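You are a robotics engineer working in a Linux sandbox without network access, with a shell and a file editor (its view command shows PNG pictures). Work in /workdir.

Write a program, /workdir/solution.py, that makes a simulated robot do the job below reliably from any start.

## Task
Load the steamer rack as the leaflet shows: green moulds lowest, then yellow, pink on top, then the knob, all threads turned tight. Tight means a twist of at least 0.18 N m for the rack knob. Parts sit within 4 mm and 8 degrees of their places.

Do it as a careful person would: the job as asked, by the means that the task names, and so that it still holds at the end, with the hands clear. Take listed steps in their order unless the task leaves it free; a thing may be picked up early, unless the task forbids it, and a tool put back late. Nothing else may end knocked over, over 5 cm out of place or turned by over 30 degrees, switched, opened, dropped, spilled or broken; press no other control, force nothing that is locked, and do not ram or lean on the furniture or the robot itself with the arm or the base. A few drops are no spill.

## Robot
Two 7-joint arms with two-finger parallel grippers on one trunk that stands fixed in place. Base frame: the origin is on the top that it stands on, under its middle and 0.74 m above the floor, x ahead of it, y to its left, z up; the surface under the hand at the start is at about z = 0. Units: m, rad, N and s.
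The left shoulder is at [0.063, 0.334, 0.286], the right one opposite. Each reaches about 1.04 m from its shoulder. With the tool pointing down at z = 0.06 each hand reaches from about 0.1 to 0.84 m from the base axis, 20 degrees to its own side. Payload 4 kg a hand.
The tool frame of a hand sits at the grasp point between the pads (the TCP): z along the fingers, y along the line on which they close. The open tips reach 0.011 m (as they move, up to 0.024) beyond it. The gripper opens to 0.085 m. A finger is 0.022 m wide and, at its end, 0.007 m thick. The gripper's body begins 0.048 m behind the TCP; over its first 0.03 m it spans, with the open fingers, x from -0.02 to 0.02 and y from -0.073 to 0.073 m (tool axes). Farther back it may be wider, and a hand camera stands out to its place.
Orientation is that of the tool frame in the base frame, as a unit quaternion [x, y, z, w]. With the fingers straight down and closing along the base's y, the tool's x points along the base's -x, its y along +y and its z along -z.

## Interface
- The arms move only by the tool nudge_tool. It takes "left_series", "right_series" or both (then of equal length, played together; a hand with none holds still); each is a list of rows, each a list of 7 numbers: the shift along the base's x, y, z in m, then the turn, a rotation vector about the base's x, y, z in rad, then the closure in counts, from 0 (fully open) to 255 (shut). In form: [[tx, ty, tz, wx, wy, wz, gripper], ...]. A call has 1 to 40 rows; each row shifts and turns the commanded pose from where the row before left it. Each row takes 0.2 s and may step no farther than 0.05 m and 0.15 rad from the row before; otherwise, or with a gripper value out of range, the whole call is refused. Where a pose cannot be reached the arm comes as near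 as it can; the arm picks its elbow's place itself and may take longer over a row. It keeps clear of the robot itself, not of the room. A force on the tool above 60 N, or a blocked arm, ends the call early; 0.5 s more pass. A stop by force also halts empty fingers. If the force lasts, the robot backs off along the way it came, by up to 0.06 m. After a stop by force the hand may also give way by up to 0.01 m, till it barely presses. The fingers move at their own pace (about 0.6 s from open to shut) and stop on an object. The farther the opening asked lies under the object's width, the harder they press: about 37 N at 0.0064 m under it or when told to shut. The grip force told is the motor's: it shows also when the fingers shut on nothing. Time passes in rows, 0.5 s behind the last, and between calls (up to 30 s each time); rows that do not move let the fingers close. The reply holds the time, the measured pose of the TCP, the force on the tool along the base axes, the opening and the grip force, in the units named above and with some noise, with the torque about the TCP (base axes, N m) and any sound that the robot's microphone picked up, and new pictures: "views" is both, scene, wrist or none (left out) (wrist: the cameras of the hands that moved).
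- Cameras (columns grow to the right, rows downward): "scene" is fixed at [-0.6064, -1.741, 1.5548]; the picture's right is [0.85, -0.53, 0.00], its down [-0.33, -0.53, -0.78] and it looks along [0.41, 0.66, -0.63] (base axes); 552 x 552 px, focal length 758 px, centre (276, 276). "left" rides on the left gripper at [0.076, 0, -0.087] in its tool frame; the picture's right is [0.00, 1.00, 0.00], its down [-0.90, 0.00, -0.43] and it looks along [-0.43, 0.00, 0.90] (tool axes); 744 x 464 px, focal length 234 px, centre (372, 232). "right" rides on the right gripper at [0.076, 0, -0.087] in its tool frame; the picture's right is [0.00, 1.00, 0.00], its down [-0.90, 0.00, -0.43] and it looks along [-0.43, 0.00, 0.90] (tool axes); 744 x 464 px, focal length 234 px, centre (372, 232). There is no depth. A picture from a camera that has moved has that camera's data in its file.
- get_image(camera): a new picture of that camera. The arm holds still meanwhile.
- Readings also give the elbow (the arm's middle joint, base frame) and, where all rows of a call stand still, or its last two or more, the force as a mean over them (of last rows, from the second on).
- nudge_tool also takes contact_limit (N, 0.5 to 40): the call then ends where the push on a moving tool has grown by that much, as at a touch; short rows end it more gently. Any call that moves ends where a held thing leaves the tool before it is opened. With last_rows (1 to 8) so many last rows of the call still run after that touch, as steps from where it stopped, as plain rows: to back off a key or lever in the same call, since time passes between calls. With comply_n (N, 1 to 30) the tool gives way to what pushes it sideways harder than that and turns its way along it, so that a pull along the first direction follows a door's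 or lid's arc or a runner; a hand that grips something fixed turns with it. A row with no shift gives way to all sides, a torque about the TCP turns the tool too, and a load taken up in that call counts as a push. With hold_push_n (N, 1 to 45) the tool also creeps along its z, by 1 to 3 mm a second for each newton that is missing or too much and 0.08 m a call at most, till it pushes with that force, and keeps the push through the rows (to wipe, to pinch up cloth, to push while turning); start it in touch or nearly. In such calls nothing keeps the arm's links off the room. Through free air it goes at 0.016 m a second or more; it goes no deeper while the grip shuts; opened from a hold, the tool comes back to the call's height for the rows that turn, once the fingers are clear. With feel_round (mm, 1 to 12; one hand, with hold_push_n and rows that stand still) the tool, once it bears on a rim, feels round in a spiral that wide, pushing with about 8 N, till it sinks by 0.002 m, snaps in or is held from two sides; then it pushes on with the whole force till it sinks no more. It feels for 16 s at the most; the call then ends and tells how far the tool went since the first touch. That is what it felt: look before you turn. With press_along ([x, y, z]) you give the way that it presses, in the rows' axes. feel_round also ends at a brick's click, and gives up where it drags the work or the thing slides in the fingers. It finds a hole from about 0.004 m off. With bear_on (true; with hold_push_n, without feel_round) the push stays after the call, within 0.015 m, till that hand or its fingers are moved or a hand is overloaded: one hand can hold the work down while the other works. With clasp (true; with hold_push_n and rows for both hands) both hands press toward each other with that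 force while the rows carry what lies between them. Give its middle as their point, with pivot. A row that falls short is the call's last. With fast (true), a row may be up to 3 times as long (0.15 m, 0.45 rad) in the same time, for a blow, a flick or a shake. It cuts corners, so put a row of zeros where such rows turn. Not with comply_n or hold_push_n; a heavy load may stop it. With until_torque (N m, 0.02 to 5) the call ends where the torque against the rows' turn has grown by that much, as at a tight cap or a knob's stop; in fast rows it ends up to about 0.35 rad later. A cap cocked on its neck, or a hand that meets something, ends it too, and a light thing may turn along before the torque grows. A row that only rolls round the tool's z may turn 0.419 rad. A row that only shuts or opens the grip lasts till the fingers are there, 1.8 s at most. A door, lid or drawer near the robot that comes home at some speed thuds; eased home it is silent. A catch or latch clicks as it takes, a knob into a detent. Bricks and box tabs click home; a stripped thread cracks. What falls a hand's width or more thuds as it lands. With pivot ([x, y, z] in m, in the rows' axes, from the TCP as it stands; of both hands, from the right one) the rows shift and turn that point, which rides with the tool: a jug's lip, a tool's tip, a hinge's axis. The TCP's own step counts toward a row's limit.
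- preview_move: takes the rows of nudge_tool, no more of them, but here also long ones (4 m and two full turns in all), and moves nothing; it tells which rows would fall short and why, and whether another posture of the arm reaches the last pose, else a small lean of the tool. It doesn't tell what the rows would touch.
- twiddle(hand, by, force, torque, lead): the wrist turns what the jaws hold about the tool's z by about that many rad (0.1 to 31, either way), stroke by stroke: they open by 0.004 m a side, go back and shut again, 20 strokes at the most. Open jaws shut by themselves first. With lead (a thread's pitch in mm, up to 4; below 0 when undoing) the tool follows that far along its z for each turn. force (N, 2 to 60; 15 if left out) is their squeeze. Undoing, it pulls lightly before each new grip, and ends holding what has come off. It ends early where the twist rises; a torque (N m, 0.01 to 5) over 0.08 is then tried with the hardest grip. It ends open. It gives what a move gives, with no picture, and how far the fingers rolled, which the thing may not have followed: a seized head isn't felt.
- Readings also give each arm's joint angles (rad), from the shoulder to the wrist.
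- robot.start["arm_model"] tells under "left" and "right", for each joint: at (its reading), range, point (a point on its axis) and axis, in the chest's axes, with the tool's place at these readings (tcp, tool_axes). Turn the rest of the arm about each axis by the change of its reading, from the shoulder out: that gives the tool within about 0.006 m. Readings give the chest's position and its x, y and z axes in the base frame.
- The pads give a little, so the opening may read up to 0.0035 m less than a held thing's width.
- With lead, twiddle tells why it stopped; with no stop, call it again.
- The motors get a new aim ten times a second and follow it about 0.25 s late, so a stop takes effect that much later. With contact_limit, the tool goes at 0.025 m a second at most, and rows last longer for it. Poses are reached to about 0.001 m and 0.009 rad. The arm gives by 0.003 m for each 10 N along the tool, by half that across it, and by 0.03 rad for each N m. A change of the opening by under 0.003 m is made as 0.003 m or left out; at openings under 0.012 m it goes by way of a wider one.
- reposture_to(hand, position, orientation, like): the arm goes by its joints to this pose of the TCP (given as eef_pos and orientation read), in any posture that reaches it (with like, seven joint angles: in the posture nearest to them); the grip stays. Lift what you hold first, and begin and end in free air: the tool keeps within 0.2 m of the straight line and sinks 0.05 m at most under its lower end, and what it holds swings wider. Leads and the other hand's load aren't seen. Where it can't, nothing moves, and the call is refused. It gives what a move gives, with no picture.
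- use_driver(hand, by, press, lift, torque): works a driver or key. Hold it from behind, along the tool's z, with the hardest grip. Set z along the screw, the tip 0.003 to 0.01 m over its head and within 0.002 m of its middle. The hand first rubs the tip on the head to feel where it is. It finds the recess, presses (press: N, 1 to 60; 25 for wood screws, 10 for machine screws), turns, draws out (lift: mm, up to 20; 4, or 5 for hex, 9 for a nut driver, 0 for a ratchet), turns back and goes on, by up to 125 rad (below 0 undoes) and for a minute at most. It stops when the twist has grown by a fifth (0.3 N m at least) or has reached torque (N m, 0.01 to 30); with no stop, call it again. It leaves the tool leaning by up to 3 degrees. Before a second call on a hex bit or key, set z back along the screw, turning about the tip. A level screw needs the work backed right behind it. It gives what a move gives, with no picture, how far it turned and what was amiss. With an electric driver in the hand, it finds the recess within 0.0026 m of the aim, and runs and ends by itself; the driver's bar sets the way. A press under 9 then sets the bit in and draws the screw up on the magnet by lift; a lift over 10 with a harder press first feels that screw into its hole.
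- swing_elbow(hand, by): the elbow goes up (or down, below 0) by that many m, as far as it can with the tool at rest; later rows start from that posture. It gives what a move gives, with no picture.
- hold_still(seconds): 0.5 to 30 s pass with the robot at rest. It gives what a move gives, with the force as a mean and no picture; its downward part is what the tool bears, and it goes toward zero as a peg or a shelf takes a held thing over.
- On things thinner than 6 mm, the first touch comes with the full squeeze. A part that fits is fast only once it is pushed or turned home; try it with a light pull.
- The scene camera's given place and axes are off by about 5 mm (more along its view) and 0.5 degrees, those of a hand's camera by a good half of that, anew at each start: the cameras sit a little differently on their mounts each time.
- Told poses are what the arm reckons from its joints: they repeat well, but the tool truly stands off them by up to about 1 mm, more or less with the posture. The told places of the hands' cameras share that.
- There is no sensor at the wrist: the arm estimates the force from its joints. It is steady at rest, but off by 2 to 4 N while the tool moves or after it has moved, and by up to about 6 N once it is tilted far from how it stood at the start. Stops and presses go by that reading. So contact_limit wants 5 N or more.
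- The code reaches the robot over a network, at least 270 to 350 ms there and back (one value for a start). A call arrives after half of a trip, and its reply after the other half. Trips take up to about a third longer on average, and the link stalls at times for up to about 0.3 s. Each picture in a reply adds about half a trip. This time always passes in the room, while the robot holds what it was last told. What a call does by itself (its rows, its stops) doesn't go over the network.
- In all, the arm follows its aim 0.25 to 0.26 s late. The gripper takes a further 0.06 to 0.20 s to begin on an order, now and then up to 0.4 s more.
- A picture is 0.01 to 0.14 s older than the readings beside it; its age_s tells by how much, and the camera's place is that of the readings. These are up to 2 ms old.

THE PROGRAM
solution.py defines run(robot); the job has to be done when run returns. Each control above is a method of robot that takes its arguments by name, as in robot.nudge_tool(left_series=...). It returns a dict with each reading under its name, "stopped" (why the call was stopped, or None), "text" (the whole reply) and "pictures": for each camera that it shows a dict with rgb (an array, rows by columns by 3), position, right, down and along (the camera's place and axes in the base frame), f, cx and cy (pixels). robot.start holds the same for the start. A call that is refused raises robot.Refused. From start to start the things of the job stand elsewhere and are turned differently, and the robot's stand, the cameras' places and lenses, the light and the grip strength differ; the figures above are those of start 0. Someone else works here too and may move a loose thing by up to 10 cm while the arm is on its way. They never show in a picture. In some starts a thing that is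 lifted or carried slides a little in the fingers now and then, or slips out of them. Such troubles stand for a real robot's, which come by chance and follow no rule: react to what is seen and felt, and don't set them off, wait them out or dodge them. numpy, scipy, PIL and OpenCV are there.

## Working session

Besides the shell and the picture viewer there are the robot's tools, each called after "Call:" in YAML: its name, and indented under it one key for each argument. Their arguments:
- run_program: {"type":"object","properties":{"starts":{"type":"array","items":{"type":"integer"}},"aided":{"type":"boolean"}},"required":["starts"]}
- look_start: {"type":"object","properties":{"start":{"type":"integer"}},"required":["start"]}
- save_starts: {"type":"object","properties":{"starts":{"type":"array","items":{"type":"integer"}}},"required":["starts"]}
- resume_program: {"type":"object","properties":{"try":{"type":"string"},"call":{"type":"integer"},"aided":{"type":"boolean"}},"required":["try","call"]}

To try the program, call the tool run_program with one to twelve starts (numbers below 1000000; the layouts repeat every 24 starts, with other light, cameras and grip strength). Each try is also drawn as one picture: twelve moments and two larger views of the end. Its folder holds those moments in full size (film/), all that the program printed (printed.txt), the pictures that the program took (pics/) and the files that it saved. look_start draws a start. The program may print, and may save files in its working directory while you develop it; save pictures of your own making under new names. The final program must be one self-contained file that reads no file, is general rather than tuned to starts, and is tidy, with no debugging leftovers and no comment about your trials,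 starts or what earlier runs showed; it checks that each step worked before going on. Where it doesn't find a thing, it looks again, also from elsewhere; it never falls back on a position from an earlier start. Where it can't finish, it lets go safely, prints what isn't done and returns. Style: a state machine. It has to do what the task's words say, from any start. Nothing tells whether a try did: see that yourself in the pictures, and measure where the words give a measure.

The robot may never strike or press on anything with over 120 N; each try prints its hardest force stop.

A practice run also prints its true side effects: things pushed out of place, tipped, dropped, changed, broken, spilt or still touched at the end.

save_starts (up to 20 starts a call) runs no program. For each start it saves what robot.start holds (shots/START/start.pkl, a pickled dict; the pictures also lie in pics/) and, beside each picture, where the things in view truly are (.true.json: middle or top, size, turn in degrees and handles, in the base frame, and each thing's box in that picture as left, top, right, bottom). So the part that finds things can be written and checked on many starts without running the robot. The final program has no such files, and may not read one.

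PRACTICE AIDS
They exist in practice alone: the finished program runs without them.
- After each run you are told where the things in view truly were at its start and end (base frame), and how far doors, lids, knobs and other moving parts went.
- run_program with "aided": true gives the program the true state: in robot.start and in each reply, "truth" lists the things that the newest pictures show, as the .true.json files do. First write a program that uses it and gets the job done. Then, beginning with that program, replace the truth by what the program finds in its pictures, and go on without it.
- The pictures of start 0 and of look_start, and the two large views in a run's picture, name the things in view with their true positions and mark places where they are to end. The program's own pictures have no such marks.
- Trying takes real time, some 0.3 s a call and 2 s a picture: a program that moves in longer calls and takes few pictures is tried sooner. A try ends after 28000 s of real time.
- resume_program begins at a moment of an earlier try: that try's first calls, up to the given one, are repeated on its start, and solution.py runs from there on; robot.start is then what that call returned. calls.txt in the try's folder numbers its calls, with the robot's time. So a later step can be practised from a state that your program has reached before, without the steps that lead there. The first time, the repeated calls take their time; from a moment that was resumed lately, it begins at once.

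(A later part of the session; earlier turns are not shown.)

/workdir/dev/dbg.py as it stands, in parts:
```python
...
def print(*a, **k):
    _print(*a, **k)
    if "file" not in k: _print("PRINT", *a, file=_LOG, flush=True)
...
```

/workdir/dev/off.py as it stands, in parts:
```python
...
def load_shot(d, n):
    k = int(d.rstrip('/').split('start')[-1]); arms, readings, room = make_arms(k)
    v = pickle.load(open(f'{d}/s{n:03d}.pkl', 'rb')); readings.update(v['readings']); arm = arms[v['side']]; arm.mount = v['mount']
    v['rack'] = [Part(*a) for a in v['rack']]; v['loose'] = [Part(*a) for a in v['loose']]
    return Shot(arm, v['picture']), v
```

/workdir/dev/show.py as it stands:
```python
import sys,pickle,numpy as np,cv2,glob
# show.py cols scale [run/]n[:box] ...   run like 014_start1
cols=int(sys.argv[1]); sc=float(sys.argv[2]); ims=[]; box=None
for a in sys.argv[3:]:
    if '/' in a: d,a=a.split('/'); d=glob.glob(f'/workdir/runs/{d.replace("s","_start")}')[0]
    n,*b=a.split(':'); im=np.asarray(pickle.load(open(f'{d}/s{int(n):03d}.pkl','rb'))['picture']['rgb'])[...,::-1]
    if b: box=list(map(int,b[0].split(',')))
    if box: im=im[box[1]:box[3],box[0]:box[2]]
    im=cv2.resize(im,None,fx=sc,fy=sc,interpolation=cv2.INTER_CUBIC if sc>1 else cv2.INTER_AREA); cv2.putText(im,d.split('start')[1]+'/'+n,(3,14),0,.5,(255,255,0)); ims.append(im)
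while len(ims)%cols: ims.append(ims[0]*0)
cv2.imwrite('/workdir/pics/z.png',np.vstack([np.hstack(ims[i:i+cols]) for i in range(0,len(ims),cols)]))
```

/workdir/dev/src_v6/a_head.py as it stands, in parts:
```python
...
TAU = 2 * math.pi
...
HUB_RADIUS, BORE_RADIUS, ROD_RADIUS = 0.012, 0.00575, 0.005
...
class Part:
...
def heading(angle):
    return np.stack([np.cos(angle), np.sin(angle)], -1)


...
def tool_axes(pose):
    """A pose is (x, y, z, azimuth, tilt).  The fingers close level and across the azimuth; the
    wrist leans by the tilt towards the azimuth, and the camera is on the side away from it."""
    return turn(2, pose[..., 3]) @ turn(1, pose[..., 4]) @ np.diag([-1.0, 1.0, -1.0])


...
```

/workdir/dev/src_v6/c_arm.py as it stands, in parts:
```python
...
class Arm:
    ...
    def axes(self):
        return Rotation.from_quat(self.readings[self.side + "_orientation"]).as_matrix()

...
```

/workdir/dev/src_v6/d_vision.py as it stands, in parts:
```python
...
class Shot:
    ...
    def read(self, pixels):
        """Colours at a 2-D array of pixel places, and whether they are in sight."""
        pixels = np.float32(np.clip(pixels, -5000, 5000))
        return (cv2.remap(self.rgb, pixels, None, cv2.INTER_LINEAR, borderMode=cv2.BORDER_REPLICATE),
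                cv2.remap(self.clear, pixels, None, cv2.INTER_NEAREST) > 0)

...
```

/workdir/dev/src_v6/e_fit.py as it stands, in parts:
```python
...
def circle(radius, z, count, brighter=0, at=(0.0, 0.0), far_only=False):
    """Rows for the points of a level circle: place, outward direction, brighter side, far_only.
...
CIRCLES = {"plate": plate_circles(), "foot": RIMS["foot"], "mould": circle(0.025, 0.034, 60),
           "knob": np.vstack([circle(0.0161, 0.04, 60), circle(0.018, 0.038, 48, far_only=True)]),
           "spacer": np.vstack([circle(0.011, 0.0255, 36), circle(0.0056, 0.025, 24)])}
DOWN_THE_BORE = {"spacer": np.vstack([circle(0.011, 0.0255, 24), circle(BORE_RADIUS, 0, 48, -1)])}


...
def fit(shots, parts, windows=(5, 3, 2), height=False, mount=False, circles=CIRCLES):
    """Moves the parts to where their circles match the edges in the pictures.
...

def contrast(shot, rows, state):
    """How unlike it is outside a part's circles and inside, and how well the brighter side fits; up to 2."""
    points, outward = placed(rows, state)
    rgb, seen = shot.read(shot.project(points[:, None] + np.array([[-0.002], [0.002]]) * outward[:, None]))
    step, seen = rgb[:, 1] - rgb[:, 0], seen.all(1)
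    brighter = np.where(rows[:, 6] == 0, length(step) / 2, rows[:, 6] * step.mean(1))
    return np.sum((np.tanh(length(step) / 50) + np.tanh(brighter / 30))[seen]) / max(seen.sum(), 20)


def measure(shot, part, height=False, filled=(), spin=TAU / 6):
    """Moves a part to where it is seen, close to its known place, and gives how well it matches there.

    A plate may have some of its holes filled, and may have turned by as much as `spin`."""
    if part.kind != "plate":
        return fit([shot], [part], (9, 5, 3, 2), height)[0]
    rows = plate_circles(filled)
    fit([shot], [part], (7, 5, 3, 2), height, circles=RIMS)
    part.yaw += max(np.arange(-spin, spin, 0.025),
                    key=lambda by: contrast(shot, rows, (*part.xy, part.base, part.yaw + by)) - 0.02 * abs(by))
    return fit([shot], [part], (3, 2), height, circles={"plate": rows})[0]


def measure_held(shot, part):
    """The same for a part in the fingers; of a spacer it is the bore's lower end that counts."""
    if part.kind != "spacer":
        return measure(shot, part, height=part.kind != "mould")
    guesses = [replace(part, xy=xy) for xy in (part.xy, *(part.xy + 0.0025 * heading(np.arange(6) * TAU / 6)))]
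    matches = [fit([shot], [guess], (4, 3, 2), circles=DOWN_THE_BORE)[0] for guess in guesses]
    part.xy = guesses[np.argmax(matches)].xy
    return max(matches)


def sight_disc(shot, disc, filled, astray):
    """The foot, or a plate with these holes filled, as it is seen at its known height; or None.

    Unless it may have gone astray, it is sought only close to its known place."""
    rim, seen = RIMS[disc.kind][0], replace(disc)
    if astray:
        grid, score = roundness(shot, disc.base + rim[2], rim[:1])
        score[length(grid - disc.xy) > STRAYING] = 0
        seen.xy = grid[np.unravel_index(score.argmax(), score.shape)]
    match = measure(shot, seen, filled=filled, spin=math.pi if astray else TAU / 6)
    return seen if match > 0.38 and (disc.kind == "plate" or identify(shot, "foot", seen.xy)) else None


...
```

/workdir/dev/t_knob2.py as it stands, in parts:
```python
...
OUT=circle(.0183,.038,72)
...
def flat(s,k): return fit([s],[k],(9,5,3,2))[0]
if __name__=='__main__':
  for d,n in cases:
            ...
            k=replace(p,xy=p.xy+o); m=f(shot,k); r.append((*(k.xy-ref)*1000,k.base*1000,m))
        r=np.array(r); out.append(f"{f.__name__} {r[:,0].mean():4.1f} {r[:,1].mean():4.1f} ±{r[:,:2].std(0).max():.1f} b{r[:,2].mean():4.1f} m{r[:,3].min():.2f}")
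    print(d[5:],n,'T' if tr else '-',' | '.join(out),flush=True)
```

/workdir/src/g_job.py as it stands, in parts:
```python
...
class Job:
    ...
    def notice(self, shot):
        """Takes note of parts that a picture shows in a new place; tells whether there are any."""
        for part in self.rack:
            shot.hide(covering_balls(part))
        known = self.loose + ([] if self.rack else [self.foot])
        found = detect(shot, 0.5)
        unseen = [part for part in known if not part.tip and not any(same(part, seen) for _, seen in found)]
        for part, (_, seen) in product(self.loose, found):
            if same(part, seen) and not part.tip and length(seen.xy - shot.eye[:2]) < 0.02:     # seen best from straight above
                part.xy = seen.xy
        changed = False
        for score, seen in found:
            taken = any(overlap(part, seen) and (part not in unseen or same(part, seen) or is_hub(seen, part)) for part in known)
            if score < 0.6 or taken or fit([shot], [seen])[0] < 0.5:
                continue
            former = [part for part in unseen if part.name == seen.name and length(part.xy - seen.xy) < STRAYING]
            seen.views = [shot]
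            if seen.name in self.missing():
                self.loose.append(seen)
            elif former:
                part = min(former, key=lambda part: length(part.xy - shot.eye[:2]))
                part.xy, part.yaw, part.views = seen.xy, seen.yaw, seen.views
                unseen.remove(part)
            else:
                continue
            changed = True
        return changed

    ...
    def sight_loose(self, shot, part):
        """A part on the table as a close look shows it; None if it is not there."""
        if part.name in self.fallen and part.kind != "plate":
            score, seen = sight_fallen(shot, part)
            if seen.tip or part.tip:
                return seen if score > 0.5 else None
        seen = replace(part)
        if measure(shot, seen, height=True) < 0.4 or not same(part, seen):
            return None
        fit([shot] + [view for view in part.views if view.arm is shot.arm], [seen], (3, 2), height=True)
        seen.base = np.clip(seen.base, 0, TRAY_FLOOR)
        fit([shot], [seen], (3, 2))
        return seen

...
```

```bash
cd /workdir; cat > dev/t_knob3.py <<'E'
exec(open('/workdir/dev/t_knob2.py').read().rsplit("if __name__",1)[0])
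IN=circle(.0161,.04,60); INB=circle(.0161,.04,60,-1); MID=circle(.0172,.039,60); OUT=circle(.0187,.038,60)
def a(s,k):
    fit([s],[k],(9,5),circles={'knob':MID}); return fit([s],[k],(3,2,2),circles={'knob':IN})[0]
def b(s,k):
    fit([s],[k],(9,5)); return fit([s],[k],(3,2,2),True,circles={'knob':IN})[0]
def c(s,k):
    fit([s],[k],(9,5)); return fit([s],[k],(3,2,2),True,circles={'knob':INB})[0]
def e(s,k):
    fit([s],[k],(9,5)); return fit([s],[k],(3,2,2),circles={'knob':OUT})[0]
for d,n in cases:
    shot,v=load_shot(d,n)
    p=Part(*v['move']['part']); tr=[t for t in (v['truth'] or []) if 'knob' in t['name']]
    ref=np.array(tr[0]['centre'][:2]) if tr else p.xy
    out=[]
    for f in (a,b,c,e):
        r=[]
        for o in ((0,0),(.002,0),(-.001,.002),(-.001,-.002)):
            k=replace(p,xy=p.xy+o); m=f(shot,k); r.append((*(k.xy-ref)*1000,k.base*1000,m))
        r=np.array(r); out.append(f"{f.__name__} {r[:,0].mean():4.1f} {r[:,1].mean():4.1f} ±{r[:,:2].std(0).max():.1f} b{r[:,2].mean():4.1f} m{r[:,3].min():.2f}")
    print(d[5:],n,' | '.join(out),flush=True)
E
OMP_NUM_THREADS=1 python3 dev/t_knob3.py; rm -f pics/z.png; python3 dev/show.py 4 4 036s30/66:325,70,415,165 036s54/52 036s78/58 024s26/60 029s56/49 014s7/49 029s59/51 024s25/49
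```

```text
014_start7 49 a -0.3  1.2 ±0.0 b 2.0 m0.77 | b -0.2  1.1 ±0.0 b 4.1 m0.90 | c -0.2  1.1 ±0.0 b 4.1 m0.88 | e -0.2  1.1 ±0.1 b 2.0 m0.65
019_start0 56 a  0.1  1.0 ±0.0 b 2.0 m0.72 | b -0.2  1.0 ±0.0 b-0.7 m0.88 | c -0.2  1.0 ±0.0 b-0.7 m0.93 | e  0.6  0.9 ±0.3 b 2.0 m0.32
019_start12 49 a -0.9 -1.5 ±0.0 b 2.0 m0.80 | b -0.8 -1.5 ±0.0 b 4.1 m0.88 | c -0.8 -1.5 ±0.0 b 4.1 m0.92 | e -0.8 -1.6 ±0.1 b 2.0 m0.52
019_start2 63 a  1.3 -0.6 ±0.0 b 2.0 m0.92 | b  1.3 -0.7 ±0.0 b 3.7 m0.95 | c  1.3 -0.7 ±0.0 b 3.7 m0.92 | e  1.3 -0.7 ±0.0 b 2.0 m0.62
019_start7 49 a -0.2  1.4 ±0.0 b 2.0 m0.95 | b -0.2  1.4 ±0.0 b 3.7 m0.95 | c -0.2  1.4 ±0.0 b 3.7 m0.95 | e -0.2  1.4 ±0.1 b 2.0 m0.63
024_start25 49 a  0.1  1.0 ±0.1 b 2.0 m0.60 | b  0.3  1.0 ±0.0 b-0.4 m0.85 | c  0.3  0.9 ±0.0 b-0.5 m0.90 | e  0.7  0.8 ±0.5 b 2.0 m0.23
024_start26 57 a  0.7  0.3 ±0.2 b 2.0 m0.65 | b  0.8  0.3 ±0.0 b 4.6 m0.88 | c  0.8  0.3 ±0.0 b 4.6 m0.90 | e  0.9  0.4 ±0.1 b 2.0 m0.50
024_start26 60 a  0.9  1.0 ±0.1 b 2.0 m0.62 | b  0.8  1.0 ±0.0 b 4.3 m0.88 | c  0.8  1.0 ±0.0 b 4.3 m0.87 | e  0.9  0.8 ±0.0 b 2.0 m0.60
024_start28 52 a -0.7 -0.2 ±0.0 b 2.0 m0.83 | b -0.9 -0.2 ±0.0 b-0.7 m0.93 | c -0.9 -0.2 ±0.0 b-0.6 m0.95 | e -0.4 -0.4 ±0.2 b 2.0 m0.30
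024_start29 49 a  1.5 -0.7 ±0.0 b 2.0 m0.77 | b  1.4 -0.7 ±0.0 b 4.0 m0.92 | c  1.4 -0.7 ±0.0 b 4.0 m0.93 | e  1.4 -0.7 ±0.1 b 2.0 m0.65
024_start38 53 a -0.0 -1.3 ±0.0 b 2.0 m0.77 | b -0.1 -1.3 ±0.0 b 3.8 m0.88 | c -0.1 -1.3 ±0.0 b 3.8 m0.87 | e  0.1 -1.3 ±0.0 b 2.0 m0.58
024_start41 49 a  1.0 -0.3 ±0.1 b 2.0 m0.87 | b  1.2 -0.4 ±0.0 b 4.0 m0.93 | c  1.2 -0.4 ±0.0 b 4.0 m0.93 | e  1.2 -0.6 ±0.1 b 2.0 m0.52
024_start42 52 a -1.3  0.5 ±0.0 b 2.0 m0.88 | b -1.3  0.5 ±0.0 b 3.4 m0.92 | c -1.3  0.6 ±0.0 b 3.4 m0.93 | e -1.2  0.5 ±0.1 b 2.0 m0.65
024_start44 51 a -0.0  1.1 ±0.0 b 2.0 m0.85 | b -0.0  1.0 ±0.0 b 3.4 m0.87 | c -0.0  1.0 ±0.0 b 3.4 m0.87 | e -0.0  0.8 ±0.1 b 2.0 m0.60
024_start45 51 a  0.5 -0.9 ±0.0 b 2.0 m0.87 | b  0.5 -0.9 ±0.0 b 3.6 m0.93 | c  0.5 -0.9 ±0.0 b 3.6 m0.90 | e  0.5 -0.9 ±0.1 b 2.0 m0.67
024_start47 49 a  2.2  0.6 ±0.0 b 2.0 m0.87 | b  2.1  0.5 ±0.0 b 4.2 m0.87 | c  2.1  0.5 ±0.0 b 4.2 m0.87 | e  2.1  0.4 ±0.0 b 2.0 m0.63
029_start51 53 a  0.9  0.7 ±0.2 b 2.0 m0.72 | b  0.8  0.5 ±0.0 b-0.5 m0.88 | c  0.8  0.5 ±0.0 b-0.5 m0.90 | e  1.2  0.7 ±0.6 b 2.0 m0.25
029_start53 49 a -0.8 -0.5 ±0.0 b 2.0 m0.82 | b -0.8 -0.5 ±0.0 b 3.7 m0.88 | c -0.8 -0.5 ±0.0 b 3.7 m0.87 | e -0.8 -0.4 ±0.0 b 2.0 m0.65
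029_start56 49 a -0.1 -1.4 ±0.0 b 2.0 m0.72 | b -0.3 -1.4 ±0.0 b 4.0 m0.82 | c -0.3 -1.4 ±0.0 b 4.0 m0.85 | e -0.3 -1.6 ±0.1 b 2.0 m0.55
029_start57 51 a  0.6 -0.3 ±0.0 b 2.0 m0.78 | b  0.5 -0.5 ±0.0 b 4.3 m0.88 | c  0.5 -0.5 ±0.0 b 4.3 m0.88 | e  0.5 -0.5 ±0.0 b 2.0 m0.60
029_start59 51 a  1.5 -0.4 ±0.0 b 2.0 m0.85 | b  1.5 -0.5 ±0.0 b 0.4 m0.93 | c  1.5 -0.5 ±0.0 b 0.4 m0.95 | e  1.6 -0.4 ±0.1 b 2.0 m0.30
029_start61 54 a -0.5  1.2 ±0.0 b 2.0 m0.90 | b -0.5  1.2 ±0.0 b 2.7 m0.93 | c -0.5  1.2 ±0.0 b 2.7 m0.90 | e -0.6  1.1 ±0.0 b 2.0 m0.57
029_start63 52 a -0.8  0.9 ±0.0 b 2.0 m0.78 | b -0.9  0.9 ±0.0 b 0.2 m0.90 | c -0.9  0.9 ±0.0 b 0.2 m0.88 | e -0.2  1.2 ±0.2 b 2.0 m0.32
029_start64 51 a  0.7  0.5 ±0.1 b 2.0 m0.68 | b  0.5  0.6 ±0.0 b 4.3 m0.88 | c  0.5  0.6 ±0.0 b 4.3 m0.92 | e  0.7  0.5 ±0.1 b 2.0 m0.50
029_start66 50 a  0.0  1.5 ±0.0 b 2.0 m0.87 | b  0.0  1.5 ±0.0 b 4.1 m0.85 | c  0.0  1.5 ±0.0 b 4.0 m0.92 | e -0.0  1.4 ±0.0 b 2.0 m0.53
029_start67 51 a  0.2  0.9 ±0.0 b 2.0 m0.83 | b  0.2  0.9 ±0.0 b 3.7 m0.93 | c  0.2  0.9 ±0.0 b 3.7 m0.93 | e  0.2  0.8 ±0.0 b 2.0 m0.60
034_start7 125 a  0.0  1.3 ±0.0 b 2.0 m0.90 | b -0.1  1.3 ±0.0 b 3.6 m0.93 | c -0.1  1.3 ±0.0 b 3.6 m0.93 | e  0.2  1.4 ±0.1 b 2.0 m0.57
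035_start1 60 a -0.3 -0.9 ±0.0 b 2.0 m0.65 | b -0.5 -0.8 ±0.0 b 0.1 m0.82 | c -0.5 -0.8 ±0.0 b 0.0 m0.90 | e -0.1 -0.4 ±0.3 b 2.0 m0.25
036_start30 66 a -0.6 -0.6 ±0.2 b 2.0 m0.58 | b -0.4 -0.6 ±0.0 b 4.7 m0.78 | c -0.4 -0.6 ±0.0 b 4.7 m0.83 | e -0.9 -1.8 ±0.6 b 2.0 m0.28
036_start30 68 a -0.5 -0.8 ±0.0 b 2.0 m0.73 | b -0.5 -1.2 ±0.6 b 5.3 m0.37 | c -0.5 -0.9 ±0.0 b 3.9 m0.82 | e -0.5 -1.9 ±0.4 b 2.0 m0.35
036_start30 70 a -0.5 -0.4 ±0.1 b 2.0 m0.63 | b -0.8 -1.0 ±0.8 b 5.3 m0.37 | c -0.8 -1.0 ±0.8 b 5.2 m0.28 | e -1.2 -2.5 ±0.1 b 2.0 m0.32
036_start30 72 a -0.6 -1.0 ±1.0 b 2.0 m0.28 | b -0.6 -1.2 ±0.7 b 4.9 m0.22 | c -0.6 -0.9 ±0.6 b 4.8 m0.28 | e -0.4 -1.8 ±0.5 b 2.0 m0.25
036_start30 74 a -0.6 -0.4 ±0.0 b 2.0 m0.60 | b -0.6 -0.1 ±0.0 b 4.5 m0.82 | c -0.7 -0.1 ±0.0 b 4.4 m0.78 | e -0.5 -0.6 ±0.2 b 2.0 m0.43
036_start30 76 a -0.7 -0.9 ±1.0 b 2.0 m0.15 | b -0.5 -0.3 ±0.4 b 5.3 m0.37 | c -0.6 -0.1 ±0.0 b 4.4 m0.92 | e -0.5 -1.0 ±0.8 b 2.0 m0.37
036_start54 52 a -1.0  1.4 ±0.0 b 2.0 m0.68 | b -1.0  1.4 ±0.0 b 3.8 m0.70 | c -1.0  1.4 ±0.0 b 3.8 m0.77 | e -1.2  0.6 ±0.7 b 2.0 m0.35
036_start78 58 a -0.8  0.7 ±0.0 b 2.0 m0.90 | b -0.8  0.7 ±0.0 b 3.6 m0.93 | c -0.8  0.7 ±0.0 b 3.6 m0.90 | e -0.7 -0.8 ±1.1 b 2.0 m0.32
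```

View /workdir/pics/z.png

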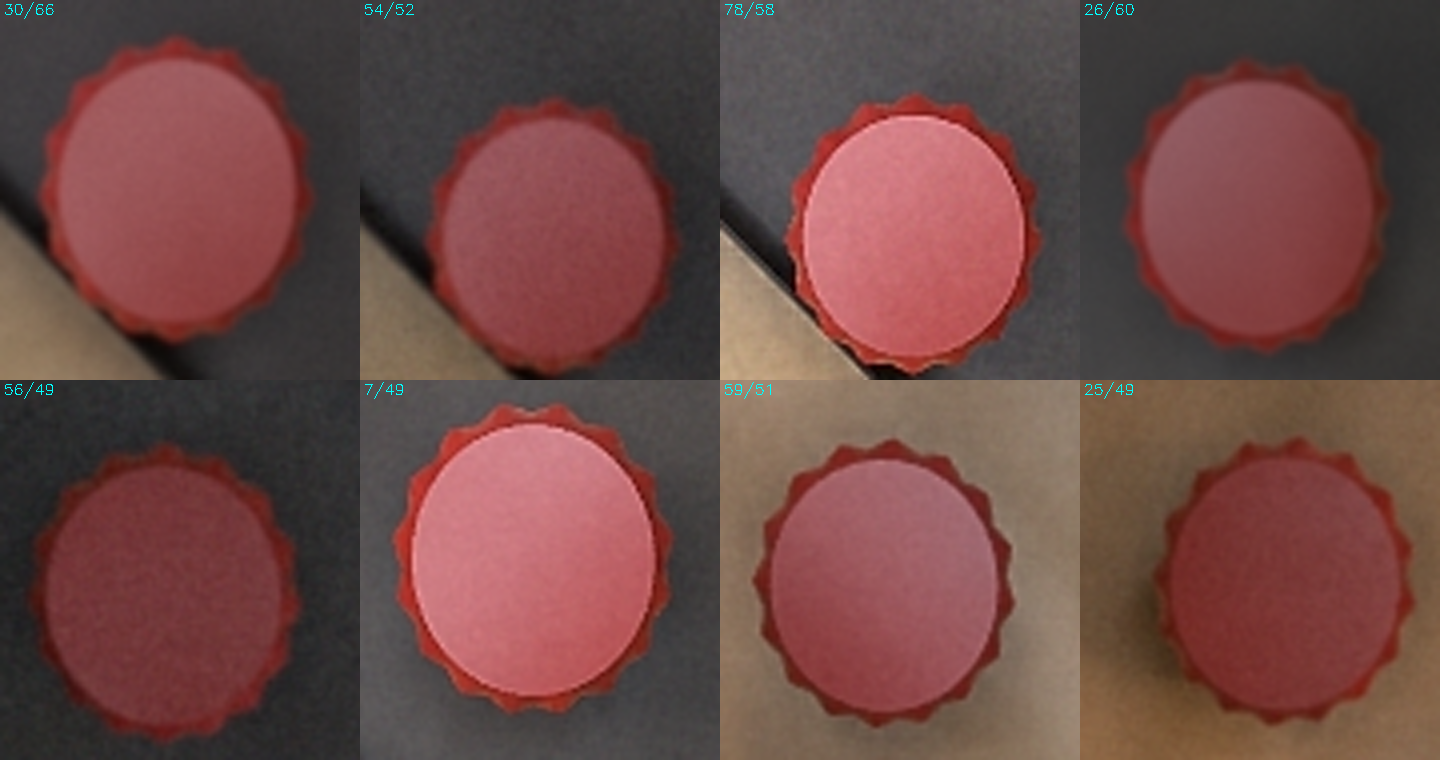

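```bash
cd /workdir; python3 - <<'E'
p='src/e_fit.py'; s=open(p).read()
s=s.replace('''DOWN_THE_BORE = {"spacer": np.vstack([circle(0.011, 0.0255, 24), circle(BORE_RADIUS, 0, 48, -1)])}
''','''DOWN_THE_BORE = np.vstack([circle(0.011, 0.0255, 24), circle(BORE_RADIUS, 0, 48, -1)])
KNOB_FACE = circle(0.0161, 0.04, 60, -1)             # it is lighter than the fluted edge round it
''')
s=s.replace('''def contrast(shot, rows, state):''','''def best_fit(shot, part, rows, spread, windows, height=False):
    """A fit from several first guesses, for circles that have others close beside them."""
    guesses = [replace(part, xy=xy) for xy in (part.xy, *(part.xy + spread * heading(np.arange(6) * TAU / 6)))]
    matches = [fit([shot], [guess], windows, height, circles={part.kind: rows})[0] for guess in guesses]
    best = guesses[np.argmax(matches)]
    part.xy, part.base = best.xy, best.base
    return max(matches)


def contrast(shot, rows, state):''')
s=s.replace('''    if part.kind != "plate":
        return fit([shot], [part], (9, 5, 3, 2), height)[0]
''','''    if part.kind == "knob":
        fit([shot], [part], (9, 5))
        return best_fit(shot, part, KNOB_FACE, 0.0012, (3, 2, 2), height)
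    if part.kind != "plate":
        return fit([shot], [part], (9, 5, 3, 2), height)[0]
''')
old=s[s.index('    if part.kind != "spacer":\n        return measure(shot'):s.index("def sight_disc")]
s=s.replace(old,'''    if part.kind == "spacer":
        return best_fit(shot, part, DOWN_THE_BORE, 0.0025, (4, 3, 2))
    return measure(shot, part, height=part.kind != "mould")


''')
open(p,'w').write(s)
E
cat > dev/t_knob4.py <<'E'
exec(open('/workdir/dev/t_knob2.py').read().rsplit("if __name__",1)[0])
def new(s,k): return measure(s,k,True)
for d,n in cases:
    shot,v=load_shot(d,n)
    p=Part(*v['move']['part']); tr=[t for t in (v['truth'] or []) if 'knob' in t['name']]
    ref=np.array(tr[0]['centre'][:2]) if tr else p.xy
    out=[]
    def ev(f,shot,p,ref,b0=0):
        r=[]
        for o in ((0,0),(.002,0),(-.001,.002),(-.001,-.002)):
            k=replace(p,xy=p.xy+o); m=f(shot,k); r.append((*(k.xy-ref)*1000,(k.base-b0)*1000,m))
        r=np.array(r); out.append(f"{f.__name__} {r[:,0].mean():4.1f} {r[:,1].mean():4.1f} ±{r[:,:2].std(0).max():.1f} b{r[:,2].mean():4.1f} m{r[:,3].min():.2f}")
    ev(new,shot,p,ref)
    try:
        shot,v=load_shot(d,n+1)
        if v['state']=='align':
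            p=Part(*v['move']['part']); pick=v['move']['pick']; hold=(np.r_[p.xy,p.base]-pick[:3])@tool_axes(pick); pl=shot.arm.position+shot.arm.axes@hold
            h=replace(p,xy=pl[:2],base=pl[2]); ev(old,shot,h,h.xy,h.base); ev(new,shot,h,h.xy,h.base)
    except FileNotFoundError: pass
    print(d[5:],n,' | '.join(out),flush=True)
E
OMP_NUM_THREADS=1 python3 dev/t_knob4.py
```

```text
014_start7 49 new -0.2  1.1 ±0.0 b 4.1 m0.93 | old -0.1 -1.5 ±0.0 b 0.7 m0.74 | new -2.4  1.2 ±0.5 b 5.6 m0.23
019_start0 56 new -0.2  1.0 ±0.0 b-0.7 m0.97 | old -0.7  0.4 ±1.3 b 0.0 m0.00 | new -0.2 -0.1 ±2.0 b-0.0 m0.00
019_start12 49 new -0.8 -1.5 ±0.0 b 4.1 m0.93 | old  1.1 -1.4 ±4.7 b 2.4 m0.54 | new -1.0 -0.7 ±0.5 b 0.2 m0.14
019_start2 63 new  1.3 -0.7 ±0.0 b 3.7 m0.97 | old  1.2 -0.7 ±0.0 b-0.5 m0.83 | new  1.3 -0.7 ±0.0 b-0.5 m0.50
019_start7 49 new -0.2  1.4 ±0.0 b 3.7 m1.00 | old -1.5  1.0 ±0.0 b-1.6 m0.87 | new -1.2  1.0 ±0.2 b-1.0 m0.60
024_start25 49 new  0.3  0.9 ±0.0 b-0.5 m0.95 | old  5.3 -1.3 ±6.7 b 3.7 m0.60 | new  2.5  0.2 ±0.5 b 0.9 m0.15
024_start26 57 new  0.8  0.3 ±0.0 b 4.5 m0.95
024_start26 60 new  0.8  1.0 ±0.0 b 4.2 m0.90 | old  0.4  0.3 ±0.0 b-0.1 m0.68 | new  1.1  1.0 ±0.1 b 1.7 m0.37
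024_start28 52 new -0.9 -0.2 ±0.0 b-0.6 m0.98 | old -1.5  1.6 ±0.0 b-0.7 m0.81 | new -1.5  1.5 ±0.0 b-0.5 m0.80
024_start29 49 new  1.4 -0.7 ±0.0 b 4.0 m0.97 | old  0.4  0.7 ±0.0 b-0.5 m0.64 | new  0.7  0.7 ±0.4 b-0.0 m0.27
024_start38 53 new -0.1 -1.3 ±0.0 b 3.8 m0.92 | old  0.2 -0.8 ±0.1 b-0.4 m0.74 | new  0.8 -0.8 ±0.1 b 0.6 m0.37
024_start41 49 new  1.2 -0.4 ±0.0 b 4.1 m0.97 | old  1.3 -0.6 ±0.1 b 0.1 m0.75 | new -0.7  2.4 ±1.0 b 5.6 m0.22
024_start42 52 new -1.3  0.6 ±0.0 b 3.4 m0.98 | old -2.0  0.9 ±0.0 b-0.5 m0.78 | new -0.2 -1.5 ±2.2 b 4.4 m0.19
024_start44 51 new -0.0  1.0 ±0.0 b 3.4 m0.90 | old  3.0  6.6 ±7.8 b 8.3 m0.41 | new -1.3 -1.4 ±0.1 b-0.5 m0.31
024_start45 51 new  0.5 -0.9 ±0.0 b 3.6 m0.95 | old -0.7  0.1 ±0.1 b-2.3 m0.71 | new -0.5 -0.1 ±0.1 b-2.2 m0.33
024_start47 49 new  2.1  0.5 ±0.0 b 4.2 m0.93 | old  4.4 -0.1 ±4.9 b 3.3 m0.56 | new  1.4 -0.2 ±0.0 b 0.0 m0.27
029_start51 53 new  0.8  0.5 ±0.0 b-0.6 m0.93 | old -0.7  0.6 ±0.0 b-1.1 m0.71 | new -0.4 -0.3 ±0.0 b 0.5 m0.22
029_start53 49 new -0.8 -0.5 ±0.0 b 3.7 m0.93 | old -2.4  1.3 ±0.0 b-0.8 m0.68 | new -1.4  0.1 ±0.3 b 2.2 m0.25
029_start56 49 new -0.3 -1.4 ±0.0 b 3.9 m0.87 | old -0.4 -0.2 ±0.0 b-2.4 m0.59 | new  0.3 -1.2 ±0.5 b-0.3 m0.25
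029_start57 51 new  0.5 -0.5 ±0.0 b 4.3 m0.93 | old  0.9 -0.3 ±0.0 b-0.5 m0.69 | new  1.2  0.2 ±0.5 b 0.9 m0.20
029_start59 51 new  1.5 -0.5 ±0.0 b 0.4 m0.98 | old  1.0  0.3 ±0.0 b 0.2 m0.72 | new  3.1 -2.3 ±0.0 b 3.8 m0.27
029_start61 54 new -0.5  1.2 ±0.0 b 2.8 m0.93 | old  0.2  0.7 ±0.0 b-1.3 m0.81 | new  0.0  0.7 ±0.3 b-1.5 m0.35
029_start63 52 new -0.9  0.9 ±0.0 b 0.2 m0.95 | old -0.6  1.6 ±0.0 b-6.9 m0.66 | new  0.3 -1.5 ±5.1 b-2.8 m0.32
029_start64 51 new  0.5  0.6 ±0.0 b 4.3 m0.93 | old  5.6 -2.5 ±4.3 b 4.5 m0.34 | new  1.1  0.2 ±0.1 b-0.6 m0.25
029_start66 50 new  0.0  1.5 ±0.0 b 4.0 m0.92 | old -1.1  0.7 ±0.1 b-0.8 m0.62 | new  0.5  0.7 ±0.1 b 1.3 m0.16
029_start67 51 new  0.2  0.9 ±0.0 b 3.7 m0.97 | old  0.1  1.9 ±0.0 b-0.2 m0.69 | new  1.0  1.3 ±0.0 b 1.6 m0.25
034_start7 125 new -0.1  1.3 ±0.0 b 3.6 m0.97 | old -0.0  3.4 ±0.0 b-0.2 m0.81 | new  0.1  2.3 ±0.1 b-2.0 m0.63
035_start1 60 new -0.5 -0.8 ±0.0 b 0.0 m0.93 | old -0.9  0.2 ±0.1 b-0.1 m0.64 | new -0.8  0.0 ±0.3 b 0.1 m0.38
036_start30 66 new -0.4 -0.6 ±0.0 b 4.7 m0.87
036_start30 68 new -0.4 -0.9 ±0.0 b 3.9 m0.85
036_start30 70 new -0.7 -0.6 ±0.0 b 4.3 m0.92
036_start30 72 new -0.7 -0.5 ±0.0 b 4.1 m0.90
036_start30 74 new -0.6 -0.1 ±0.0 b 4.4 m0.83
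036_start30 76 new -0.6 -0.1 ±0.0 b 4.4 m0.93 | old -1.7 -0.3 ±0.2 b-0.6 m0.61 | new -1.6 -0.4 ±0.1 b-0.6 m0.15
036_start54 52 new -1.0  1.4 ±0.0 b 3.7 m0.82 | old -0.5 -2.2 ±0.1 b-1.9 m0.74 | new -0.6 -1.9 ±0.2 b-1.3 m0.44
036_start78 58 new -0.8  0.7 ±0.0 b 3.5 m0.95 | old -0.3 -0.8 ±0.0 b-0.3 m0.81 | new -0.2 -1.2 ±0.1 b-1.0 m0.53
```

```bash
cd /workdir; cat > dev/t_knob5.py <<'E'
exec(open('/workdir/dev/t_knob2.py').read().rsplit("if __name__",1)[0])
def a(s,k): return best_fit(s,k,CIRCLES['knob'],.002,(4,3,2),True)
def b(s,k): return best_fit(s,k,CIRCLES['knob'],.0025,(3,2),False)
def c(s,k): return fit([s],[k],(5,3,2),True)[0]
for d,n in cases:
    out=[]
    def ev(f,shot,p,ref,b0=0):
        r=[]
        for o in ((0,0),(.002,0),(-.001,.002),(-.001,-.002)):
            k=replace(p,xy=p.xy+o); m=f(shot,k); r.append((*(k.xy-ref)*1000,(k.base-b0)*1000,m))
        r=np.array(r); out.append(f"{f.__name__} {r[0,0]:4.1f} {r[0,1]:4.1f} ±{r[:,:2].std(0).max():.1f} b{r[0,2]:4.1f} m{r[:,3].min():.2f}")
    try:
        shot,v=load_shot(d,n+1)
        if v['state']=='align':
            p=Part(*v['move']['part']); pick=v['move']['pick']; hold=(np.r_[p.xy,p.base]-pick[:3])@tool_axes(pick); pl=shot.arm.position+shot.arm.axes@hold
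            h=replace(p,xy=pl[:2],base=pl[2])
            for f in (old,a,b,c): ev(f,shot,h,h.xy,h.base)
            tr=[t for t in (v['truth'] or []) if 'knob' in t['name']]
            if tr: out.append(f"T {(np.array(tr[0]['centre'])-(*h.xy,h.base+.02))*1000}")
            print(d[5:],n,' | '.join(out),flush=True)
    except FileNotFoundError: pass
E
OMP_NUM_THREADS=1 python3 dev/t_knob5.py
```

```text
014_start7 49 old -0.1 -1.6 ±0.0 b 0.6 m0.74 | a -0.1 -1.6 ±0.0 b 0.6 m0.87 | b  0.2 -2.0 ±0.0 b 0.0 m0.83 | c -0.1 -1.5 ±0.6 b 0.7 m0.57 | T [-0.032 -2.335  0.378]
019_start0 56 old -0.2  0.2 ±1.3 b 0.0 m0.00 | a -1.3 -1.1 ±3.0 b 0.0 m0.04 | b -0.2  0.2 ±3.9 b 0.0 m0.04 | c -0.2  0.2 ±1.3 b 0.0 m0.00 | T [-0.2    0.3   -1.122]
019_start12 49 old -0.8 -0.8 ±4.7 b 0.6 m0.54 | a -1.7 -0.5 ±5.6 b-0.5 m0.58 | b -1.3 -0.6 ±0.0 b 0.0 m0.57 | c -2.0 -0.3 ±4.9 b-0.9 m0.50 | T [-0.908  0.817  0.478]
019_start2 63 old  1.2 -0.7 ±0.0 b-0.5 m0.83 | a  1.2 -0.7 ±0.0 b-0.5 m0.87 | b  1.6 -0.4 ±0.0 b 0.0 m0.83 | c  1.2 -0.7 ±0.0 b-0.5 m0.80 | T [-0.063  0.411 -0.222]
019_start7 49 old -1.5  1.0 ±0.0 b-1.5 m0.87 | a -1.4  1.0 ±0.0 b-1.5 m0.89 | b -0.3  1.0 ±0.1 b 0.0 m0.78 | c -1.5  1.0 ±0.0 b-1.5 m0.89 | T [ 0.3   -0.4   -0.422]
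024_start25 49 old  1.3  0.6 ±6.7 b-0.8 m0.60 | a  1.3  0.6 ±0.2 b-0.8 m0.60 | b  2.0  0.3 ±0.0 b 0.0 m0.60 | c  1.6  0.5 ±0.2 b-0.5 m0.58 | T [ 0.407 -0.375 -0.622]
024_start26 60 old  0.4  0.2 ±0.0 b-0.1 m0.68 | a  0.4  0.2 ±0.0 b-0.0 m0.81 | b  0.4  0.3 ±0.0 b 0.0 m0.72 | c  0.5  0.3 ±0.1 b-0.0 m0.73 | T [-0.142  0.337  0.178]
024_start28 52 old -1.5  1.6 ±0.0 b-0.7 m0.81 | a -1.5  1.6 ±0.0 b-0.8 m0.87 | b -1.4  1.1 ±0.0 b 0.0 m0.81 | c -1.5  1.6 ±0.0 b-0.7 m0.80 | T [ 0.035  0.507 -0.023]
024_start29 49 old  0.5  0.6 ±0.0 b-0.4 m0.64 | a  0.4  0.7 ±0.0 b-0.5 m0.69 | b  0.9  0.4 ±0.1 b 0.0 m0.63 | c  0.5  0.7 ±0.0 b-0.4 m0.61 | T [-0.558  0.958 -0.624]
024_start38 53 old  0.3 -0.8 ±0.1 b-0.4 m0.74 | a  0.2 -0.8 ±0.0 b-0.5 m0.80 | b  0.6 -0.9 ±0.0 b 0.0 m0.77 | c  0.2 -0.8 ±0.0 b-0.4 m0.74 | T [1.094 0.293 0.477]
024_start41 49 old  1.3 -0.6 ±0.1 b 0.1 m0.75 | a  1.3 -0.6 ±0.1 b 0.1 m0.80 | b  1.3 -0.7 ±0.0 b 0.0 m0.77 | c  1.3 -0.6 ±1.4 b 0.1 m0.53 | T [-0.713  0.985  1.078]
024_start42 52 old -2.0  0.9 ±0.0 b-0.5 m0.78 | a -2.0  0.8 ±0.0 b-0.4 m0.80 | b -1.7  0.5 ±0.0 b 0.0 m0.77 | c -2.0  0.9 ±0.0 b-0.5 m0.78 | T [0.07  0.1   0.477]
024_start44 51 old -1.3 -1.1 ±7.8 b-0.1 m0.41 | a -1.3 -1.2 ±0.1 b-0.1 m0.60 | b -1.2 -1.1 ±0.0 b 0.0 m0.59 | c -1.2 -1.2 ±0.0 b-0.1 m0.54 | T [-1.171 -1.264  0.477]
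024_start45 51 old -0.6  0.0 ±0.1 b-2.1 m0.71 | a -0.8  0.1 ±0.1 b-2.5 m0.74 | b  0.4 -0.9 ±0.1 b 0.0 m0.60 | c -0.6 -0.0 ±0.4 b-2.0 m0.57 | T [-0.393  0.625 -1.322]
024_start47 49 old  1.5 -0.2 ±4.9 b 0.5 m0.56 | a  1.5 -0.2 ±0.0 b 0.4 m0.71 | b  1.1 -0.1 ±0.0 b 0.0 m0.70 | c  1.5 -0.2 ±0.0 b 0.4 m0.68 | T [-0.597  0.404  0.278]
029_start51 53 old -0.7  0.5 ±0.0 b-1.1 m0.71 | a -0.8  0.6 ±0.0 b-1.1 m0.78 | b -0.2 -0.3 ±0.1 b 0.0 m0.72 | c -0.8  0.6 ±0.0 b-1.2 m0.68 | T [-1.384 -0.652 -0.322]
029_start53 49 old -2.3  1.3 ±0.0 b-0.7 m0.68 | a -2.5  1.4 ±0.0 b-1.0 m0.71 | b -2.0  0.7 ±0.0 b 0.0 m0.69 | c -2.4  1.3 ±0.0 b-0.7 m0.69 | T [-1.578  1.774 -0.222]
029_start56 49 old -0.4 -0.2 ±0.0 b-2.4 m0.59 | a -0.4 -0.2 ±0.0 b-2.4 m0.63 | b  1.4 -1.7 ±0.1 b 0.0 m0.49 | c -0.4 -0.2 ±0.1 b-2.4 m0.59 | T [ 0.358 -0.237 -1.622]
029_start57 51 old  0.9 -0.4 ±0.0 b-0.5 m0.69 | a  0.9 -0.3 ±0.0 b-0.5 m0.74 | b  1.1  0.0 ±0.0 b 0.0 m0.68 | c  0.8 -0.3 ±0.0 b-0.5 m0.71 | T [ 0.416  0.352 -0.122]
029_start59 51 old  1.0  0.3 ±0.0 b 0.2 m0.72 | a  1.0  0.3 ±0.0 b 0.2 m0.78 | b  0.9  0.5 ±0.0 b 0.0 m0.78 | c  1.0  0.3 ±0.0 b 0.2 m0.73 | T [ 0.681 -0.02   0.678]
029_start61 54 old  0.2  0.7 ±0.0 b-1.3 m0.81 | a  0.2  0.7 ±0.0 b-1.3 m0.81 | b  1.3  0.6 ±0.1 b 0.0 m0.71 | c  0.1  0.7 ±0.0 b-1.3 m0.80 | T [ 0.304 -0.007  0.078]
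029_start63 52 old -0.7  1.6 ±0.0 b-7.0 m0.66 | a -0.6  1.6 ±1.9 b-6.9 m0.20 | b  0.1 -3.0 ±1.2 b 0.0 m0.18 | c -0.7  1.6 ±3.4 b-7.1 m0.12 | T [ 0.485  0.513 -6.422]
029_start64 51 old  1.4  0.1 ±4.3 b-0.1 m0.34 | a  1.2  0.1 ±0.2 b-0.3 m0.38 | b  1.4  0.0 ±0.0 b 0.0 m0.40 | c  1.4  0.1 ±3.7 b 0.0 m0.18 | T [ 0.    -0.3    0.278]
029_start66 50 old -1.2  0.8 ±0.1 b-0.9 m0.62 | a -0.8  0.7 ±0.0 b-0.5 m0.68 | b -0.3  0.7 ±0.1 b 0.0 m0.65 | c -0.9  0.7 ±0.2 b-0.6 m0.61 | T [ 0.162 -0.987  0.177]
029_start67 51 old  0.0  1.9 ±0.0 b-0.2 m0.69 | a  0.0  1.9 ±0.0 b-0.2 m0.72 | b  0.2  1.8 ±0.0 b 0.0 m0.67 | c  0.1  1.9 ±0.0 b-0.1 m0.68 | T [0.137 0.189 0.678]
034_start7 125 old  0.0  3.3 ±0.0 b-0.3 m0.81 | a -0.0  3.3 ±0.0 b-0.4 m0.86 | b -0.0  3.6 ±0.0 b 0.0 m0.69 | c  0.0  3.3 ±0.0 b-0.3 m0.81 | T [ 0.47   2.841 -0.723]
035_start1 60 old -0.9  0.1 ±0.1 b-0.0 m0.64 | a -0.9  0.2 ±0.0 b-0.0 m0.72 | b -0.8  0.1 ±0.0 b 0.0 m0.70 | c -0.9  0.3 ±0.1 b-0.2 m0.70 | T [ 0.182  1.035 -0.122]
036_start30 76 old -1.6 -0.4 ±0.2 b-0.5 m0.61 | a -1.7 -0.4 ±0.1 b-0.6 m0.60 | b -1.3 -0.6 ±0.0 b 0.0 m0.58 | c -1.9 -0.2 ±0.1 b-0.8 m0.58 | T [-0.832  0.282 -0.022]
036_start54 52 old -0.5 -2.2 ±0.1 b-1.9 m0.74 | a -0.5 -2.4 ±0.1 b-2.0 m0.80 | b -1.2 -0.7 ±0.1 b 0.0 m0.65 | c -0.5 -2.2 ±0.1 b-1.9 m0.74 | T [ 0.588 -3.56  -0.722]
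036_start78 58 old -0.3 -0.8 ±0.0 b-0.3 m0.81 | a -0.4 -0.8 ±0.0 b-0.3 m0.86 | b -0.4 -0.5 ±0.0 b 0.0 m0.87 | c -0.4 -0.7 ±0.1 b-0.2 m0.83 | T [ 0.124 -0.581  0.676]
```

```bash
cd /workdir; python3 - <<'E'
p='src/e_fit.py'; s=open(p).read()
s=s.replace('''    if part.kind == "knob":
        fit([shot], [part], (9, 5))
        return best_fit(shot, part, KNOB_FACE, 0.0012, (3, 2, 2), height)
''','')
s=s.replace('''def measure_held(shot, part):
''','''def measure_below(shot, part):
    """The same for a part below the camera, and its height too; of a knob it is the top face that counts."""
    if part.kind != "knob":
        return measure(shot, part, height=True)
    fit([shot], [part], (9, 5))
    return best_fit(shot, part, KNOB_FACE, 0.0012, (3, 2, 2), height=True)


def measure_held(shot, part):
''')
s=s.replace('''def sight_disc(''','''def confirmed(shot, part):
    """Whether a part that seems to be on the table also shows the finer edges of its kind."""
    return fit([shot], [part])[0] >= 0.5 or (part.kind == "knob" and measure_below(shot, replace(part)) > 0.65)


def sight_disc(''')
open(p,'w').write(s)
p='src/g_job.py'; s=open(p).read()
s=s.replace("if measure(shot, seen, height=True) < 0.4","if measure_below(shot, seen) < 0.4")
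s=s.replace("taken or fit([shot], [seen])[0] < 0.5:","taken or not confirmed(shot, seen):")
open(p,'w').write(s)
E
grep -n "\.holds\|finger_force" src/*.py; grep -n -A3 -B6 "no room to go on')" runs/036_start78/log.txt | cut -c1-200 | head -80;  grep -nE "^PRINT|  plan " runs/036_start78/log.txt | cut -c1-170
```

```text
src/c_arm.py:172:        return self.readings[self.side + "_finger_force"] > 6 and abs(self.opening - width) < 0.008
src/g_job.py:344:        if not arm.holds(WIDTH[part.kind]):
src/g_job.py:523:        return self.hold is not None and self.transfer.arm.holds(WIDTH[self.transfer.part.kind])
535-  #260 t678.2 l 18 {} pos [0.3975 0.2119 0.2268] F [0.7, 3.2, -1.6] M [-0.41, 0.31, 0.06] open 0.022 grip 43.0 q [-1.7  -0.93 -1.73  1.67 -0.26  1.35 -1.59] stop None 
536-  #261 t680.7 l other {'by': 0.10637526817161624} pos [0.3977 0.2123 0.2265] F [1.3, 2.1, -2.2] M [-0.23, 0.23, 0.01] open 0.022 grip 42.9 q [-2.01 -0.58 -2.47  1.68  0.24  1.32 -2.14] stop None 
537-  #262 t682.4 l other {'by': -0.021807408166155336} pos [0.3978 0.212  0.2266] F [0.1, 2.4, -2.4] M [-0.25, 0.1, -0.07] open 0.022 grip 42.5 q [-1.88 -0.66 -2.23  1.68  0.11  1.31 -2.  ] stop None
538-  #263 t684.7 l 7 {} pos [0.3267 0.0941 0.2263] F [-1.2, 2.3, -1.4] M [-0.14, 0.07, -0.16] open 0.022 grip 42.6 q [-1.59 -0.67 -2.29  1.61  0.08  1.4  -2.1 ] stop None 
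539-  #264 t686.6 l other {'by': 0.027335481146236847} pos [0.327  0.0945 0.2262] F [-1.3, 1.0, -0.8] M [-0.16, -0.05, -0.15] open 0.022 grip 42.6 q [-1.82 -0.58 -2.68  1.62  0.27  1.43 -2.32] stop No
540-  #265 t689.2 l 9 {} pos [ 0.1848 -0.0027  0.2267] F [-0.2, -0.7, -2.4] M [0.18, 0.01, -0.02] open 0.022 grip 43.1 q [-1.34 -0.64 -2.59  1.53  0.15  1.52 -2.36] stop None 
541:!!  carry Trouble('the left arm has no room to go on')
542-PRINT carry: the left arm has no room to go on
543-== recover (rack 9)
544-== put_back (rack 9)
--
617-== carry (rack 10)
618-  #299 t779.2 l 3 {} pos [0.2127 0.3622 0.0459] F [-2.4, 1.6, -0.5] M [-0.32, -0.24, -0.07] open 0.0236 grip 43.2 q [-2.05 -1.2  -1.85  2.31 -0.72  1.01 -1.59] stop None 
619-  #300 t780.6 l 3 {} pos [0.2123 0.362  0.1013] F [-1.2, 1.0, -0.6] M [-0.27, -0.07, -0.08] open 0.0236 grip 42.8 q [-1.99 -1.11 -1.69  2.29 -0.55  1.12 -1.61] stop None 
620-  #301 t782.9 l 7 {} pos [0.2728 0.2739 0.1877] F [-1.2, 0.9, -2.1] M [-0.16, 0.08, -0.1] open 0.0236 grip 42.7 q [-1.59 -0.99 -1.57  2.03 -0.35  1.33 -1.66] stop None 
621-  #302 t785.7 l other {'by': 0.1436530562326841} pos [0.2736 0.2744 0.1882] F [-1.1, 0.8, -1.7] M [-0.15, 0.0, -0.06] open 0.0236 grip 43.2 q [-1.92 -0.5  -2.35  2.04  0.13  1.22 -2.38] stop None 
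622-  #303 t789.8 l 16 {} pos [ 0.1849 -0.0004  0.2181] F [-1.3, 0.2, -3.1] M [-0.09, -0.08, -0.08] open 0.0236 grip 42.6 q [-1.29 -0.63 -2.56  1.59  0.17  1.45 -2.3 ] stop None 
623:!!  carry Trouble('the left arm has no room to go on')
624-PRINT carry: the left arm has no room to go on
625-== recover (rack 10)
626-== put_back (rack 10)
--
648-== carry (rack 10)
649-  #315 t819.0 l 3 {} pos [0.2142 0.3639 0.0455] F [-1.6, 1.3, -2.0] M [-0.16, -0.08, -0.07] open 0.0236 grip 42.3 q [-2.44 -0.9  -2.3   2.25 -0.35  0.84 -2.2 ] stop None 
650-  #316 t820.4 l 3 {} pos [0.2145 0.3633 0.1016] F [-0.3, -0.2, -3.4] M [0.09, 0.28, -0.04] open 0.0236 grip 42.6 q [-2.36 -0.75 -2.19  2.23 -0.22  0.99 -2.26] stop None 
651-  #317 t822.7 l 7 {} pos [0.2757 0.2744 0.1877] F [-2.3, 1.4, -3.8] M [-0.13, -0.02, -0.13] open 0.0236 grip 42.4 q [-1.97 -0.6  -2.2   1.96 -0.03  1.31 -2.35] stop None 
652-  #318 t824.3 l other {'by': 0.021387726631967526} pos [0.2755 0.275  0.1874] F [-2.1, 1.8, -3.0] M [-0.08, -0.07, 0.0] open 0.0236 grip 42.7 q [-2.12 -0.52 -2.45  1.96  0.07  1.31 -2.51] stop Non
653-  #319 t828.4 l 16 {} pos [ 0.1871 -0.002   0.2182] F [-0.7, 2.5, -2.1] M [-0.29, 0.03, -0.21] open 0.0236 grip 42.8 q [-1.41 -0.68 -2.58  1.48  0.08  1.58 -2.43] stop None 
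654:!!  carry Trouble('the left arm has no room to go on')
655-PRINT carry: the left arm has no room to go on
656-== recover (rack 10)
657-== put_back (rack 10)
43:  plan left plate [0.2064 0.2036] -> [0.1881 0.0046] az -15->-95 tilt 38 cost 2.87 legs 4 cpu 3.2
104:  plan right green mould [ 0.1803 -0.1844] -> [0.2234 0.0343] az 15->30 tilt 30 cost 0.50 legs 6 cpu 1.5
143:  plan right green mould [ 0.2574 -0.2397] -> [ 0.1972 -0.041 ] az -30->-45 tilt 30 cost 0.49 legs 3 cpu 0.8
157:PRINT grasp: the green mould is not in the fingers
168:  plan right green mould [ 0.1971 -0.2456] -> [ 0.1972 -0.041 ] az -15->-45 tilt 40 cost 0.44 legs 2 cpu 0.8
206:  plan right green mould [ 0.3355 -0.3177] -> [0.1458 0.021 ] az -60->-150 tilt 10 cost 0.85 legs 3 cpu 1.1
251:  plan left spacer [0.346  0.4775] -> [0.1891 0.0042] az -30->-105 tilt 38 cost 2.99 legs 3 cpu 2.9
299:  plan left plate [0.3476 0.2856] -> [0.1888 0.0044] az -105->-65 tilt 38 cost 2.65 legs 3 cpu 3.0
344:  plan right yellow mould [ 0.2574 -0.1615] -> [0.225  0.0333] az 15->45 tilt 10 cost 0.51 legs 8 cpu 3.2
384:  plan right yellow mould [ 0.3353 -0.2396] -> [0.1467 0.02  ] az -45->-15 tilt 10 cost 0.34 legs 3 cpu 2.9
425:  plan left yellow mould [-0.0163 -0.2494] -> [ 0.2574 -0.1619] az 135->180 tilt 50 cost 4.26 legs 18 cpu 19.0
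467:  plan right yellow mould [ 0.2574 -0.1619] -> [ 0.1977 -0.0413] az 45->75 tilt 10 cost 0.32 legs 5 cpu 5.1
516:  plan left spacer [0.363  0.5303] -> [0.1895 0.004 ] az -60->-120 tilt 38 cost 3.68 legs 8 cpu 6.1
542:PRINT carry: the left arm has no room to go on
552:  plan left spacer [0.3683 0.534 ] -> [0.1895 0.004 ] az -75->-315 tilt 38 cost 2.97 legs 2 cpu 3.1
599:  plan left plate [0.2065 0.3677] -> [0.1891 0.0053] az -45->-125 tilt 38 cost 3.67 legs 7 cpu 3.1
624:PRINT carry: the left arm has no room to go on
634:  plan left plate [0.2069 0.3672] -> [0.1891 0.0053] az -30->-110 tilt 38 cost 2.30 legs 2 cpu 2.3
655:PRINT carry: the left arm has no room to go on
665:  plan left plate [0.2069 0.367 ] -> [0.1891 0.0053] az -15->-95 tilt 38 cost 2.38 legs 2 cpu 1.2
713:  plan right pink mould [ 0.0609 -0.2038] -> [0.2244 0.0342] az 60->30 tilt 40 cost 0.84 legs 4 cpu 1.6
754:  plan right pink mould [ 0.2574 -0.3179] -> [0.1462 0.0193] az -45->0 tilt 30 cost 0.53 legs 3 cpu 0.9
793:  plan right pink mould [ 0.3354 -0.1614] -> [ 0.1982 -0.041 ] az -60->-45 tilt 10 cost 0.29 legs 3 cpu 0.5
834:  plan left knob [0.3507 0.1384] -> [0.1908 0.0052] az -45->-75 tilt 0 cost 1.88 legs 3 cpu 1.2
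988:PRINT The rack is loaded and its knob is tight.
```

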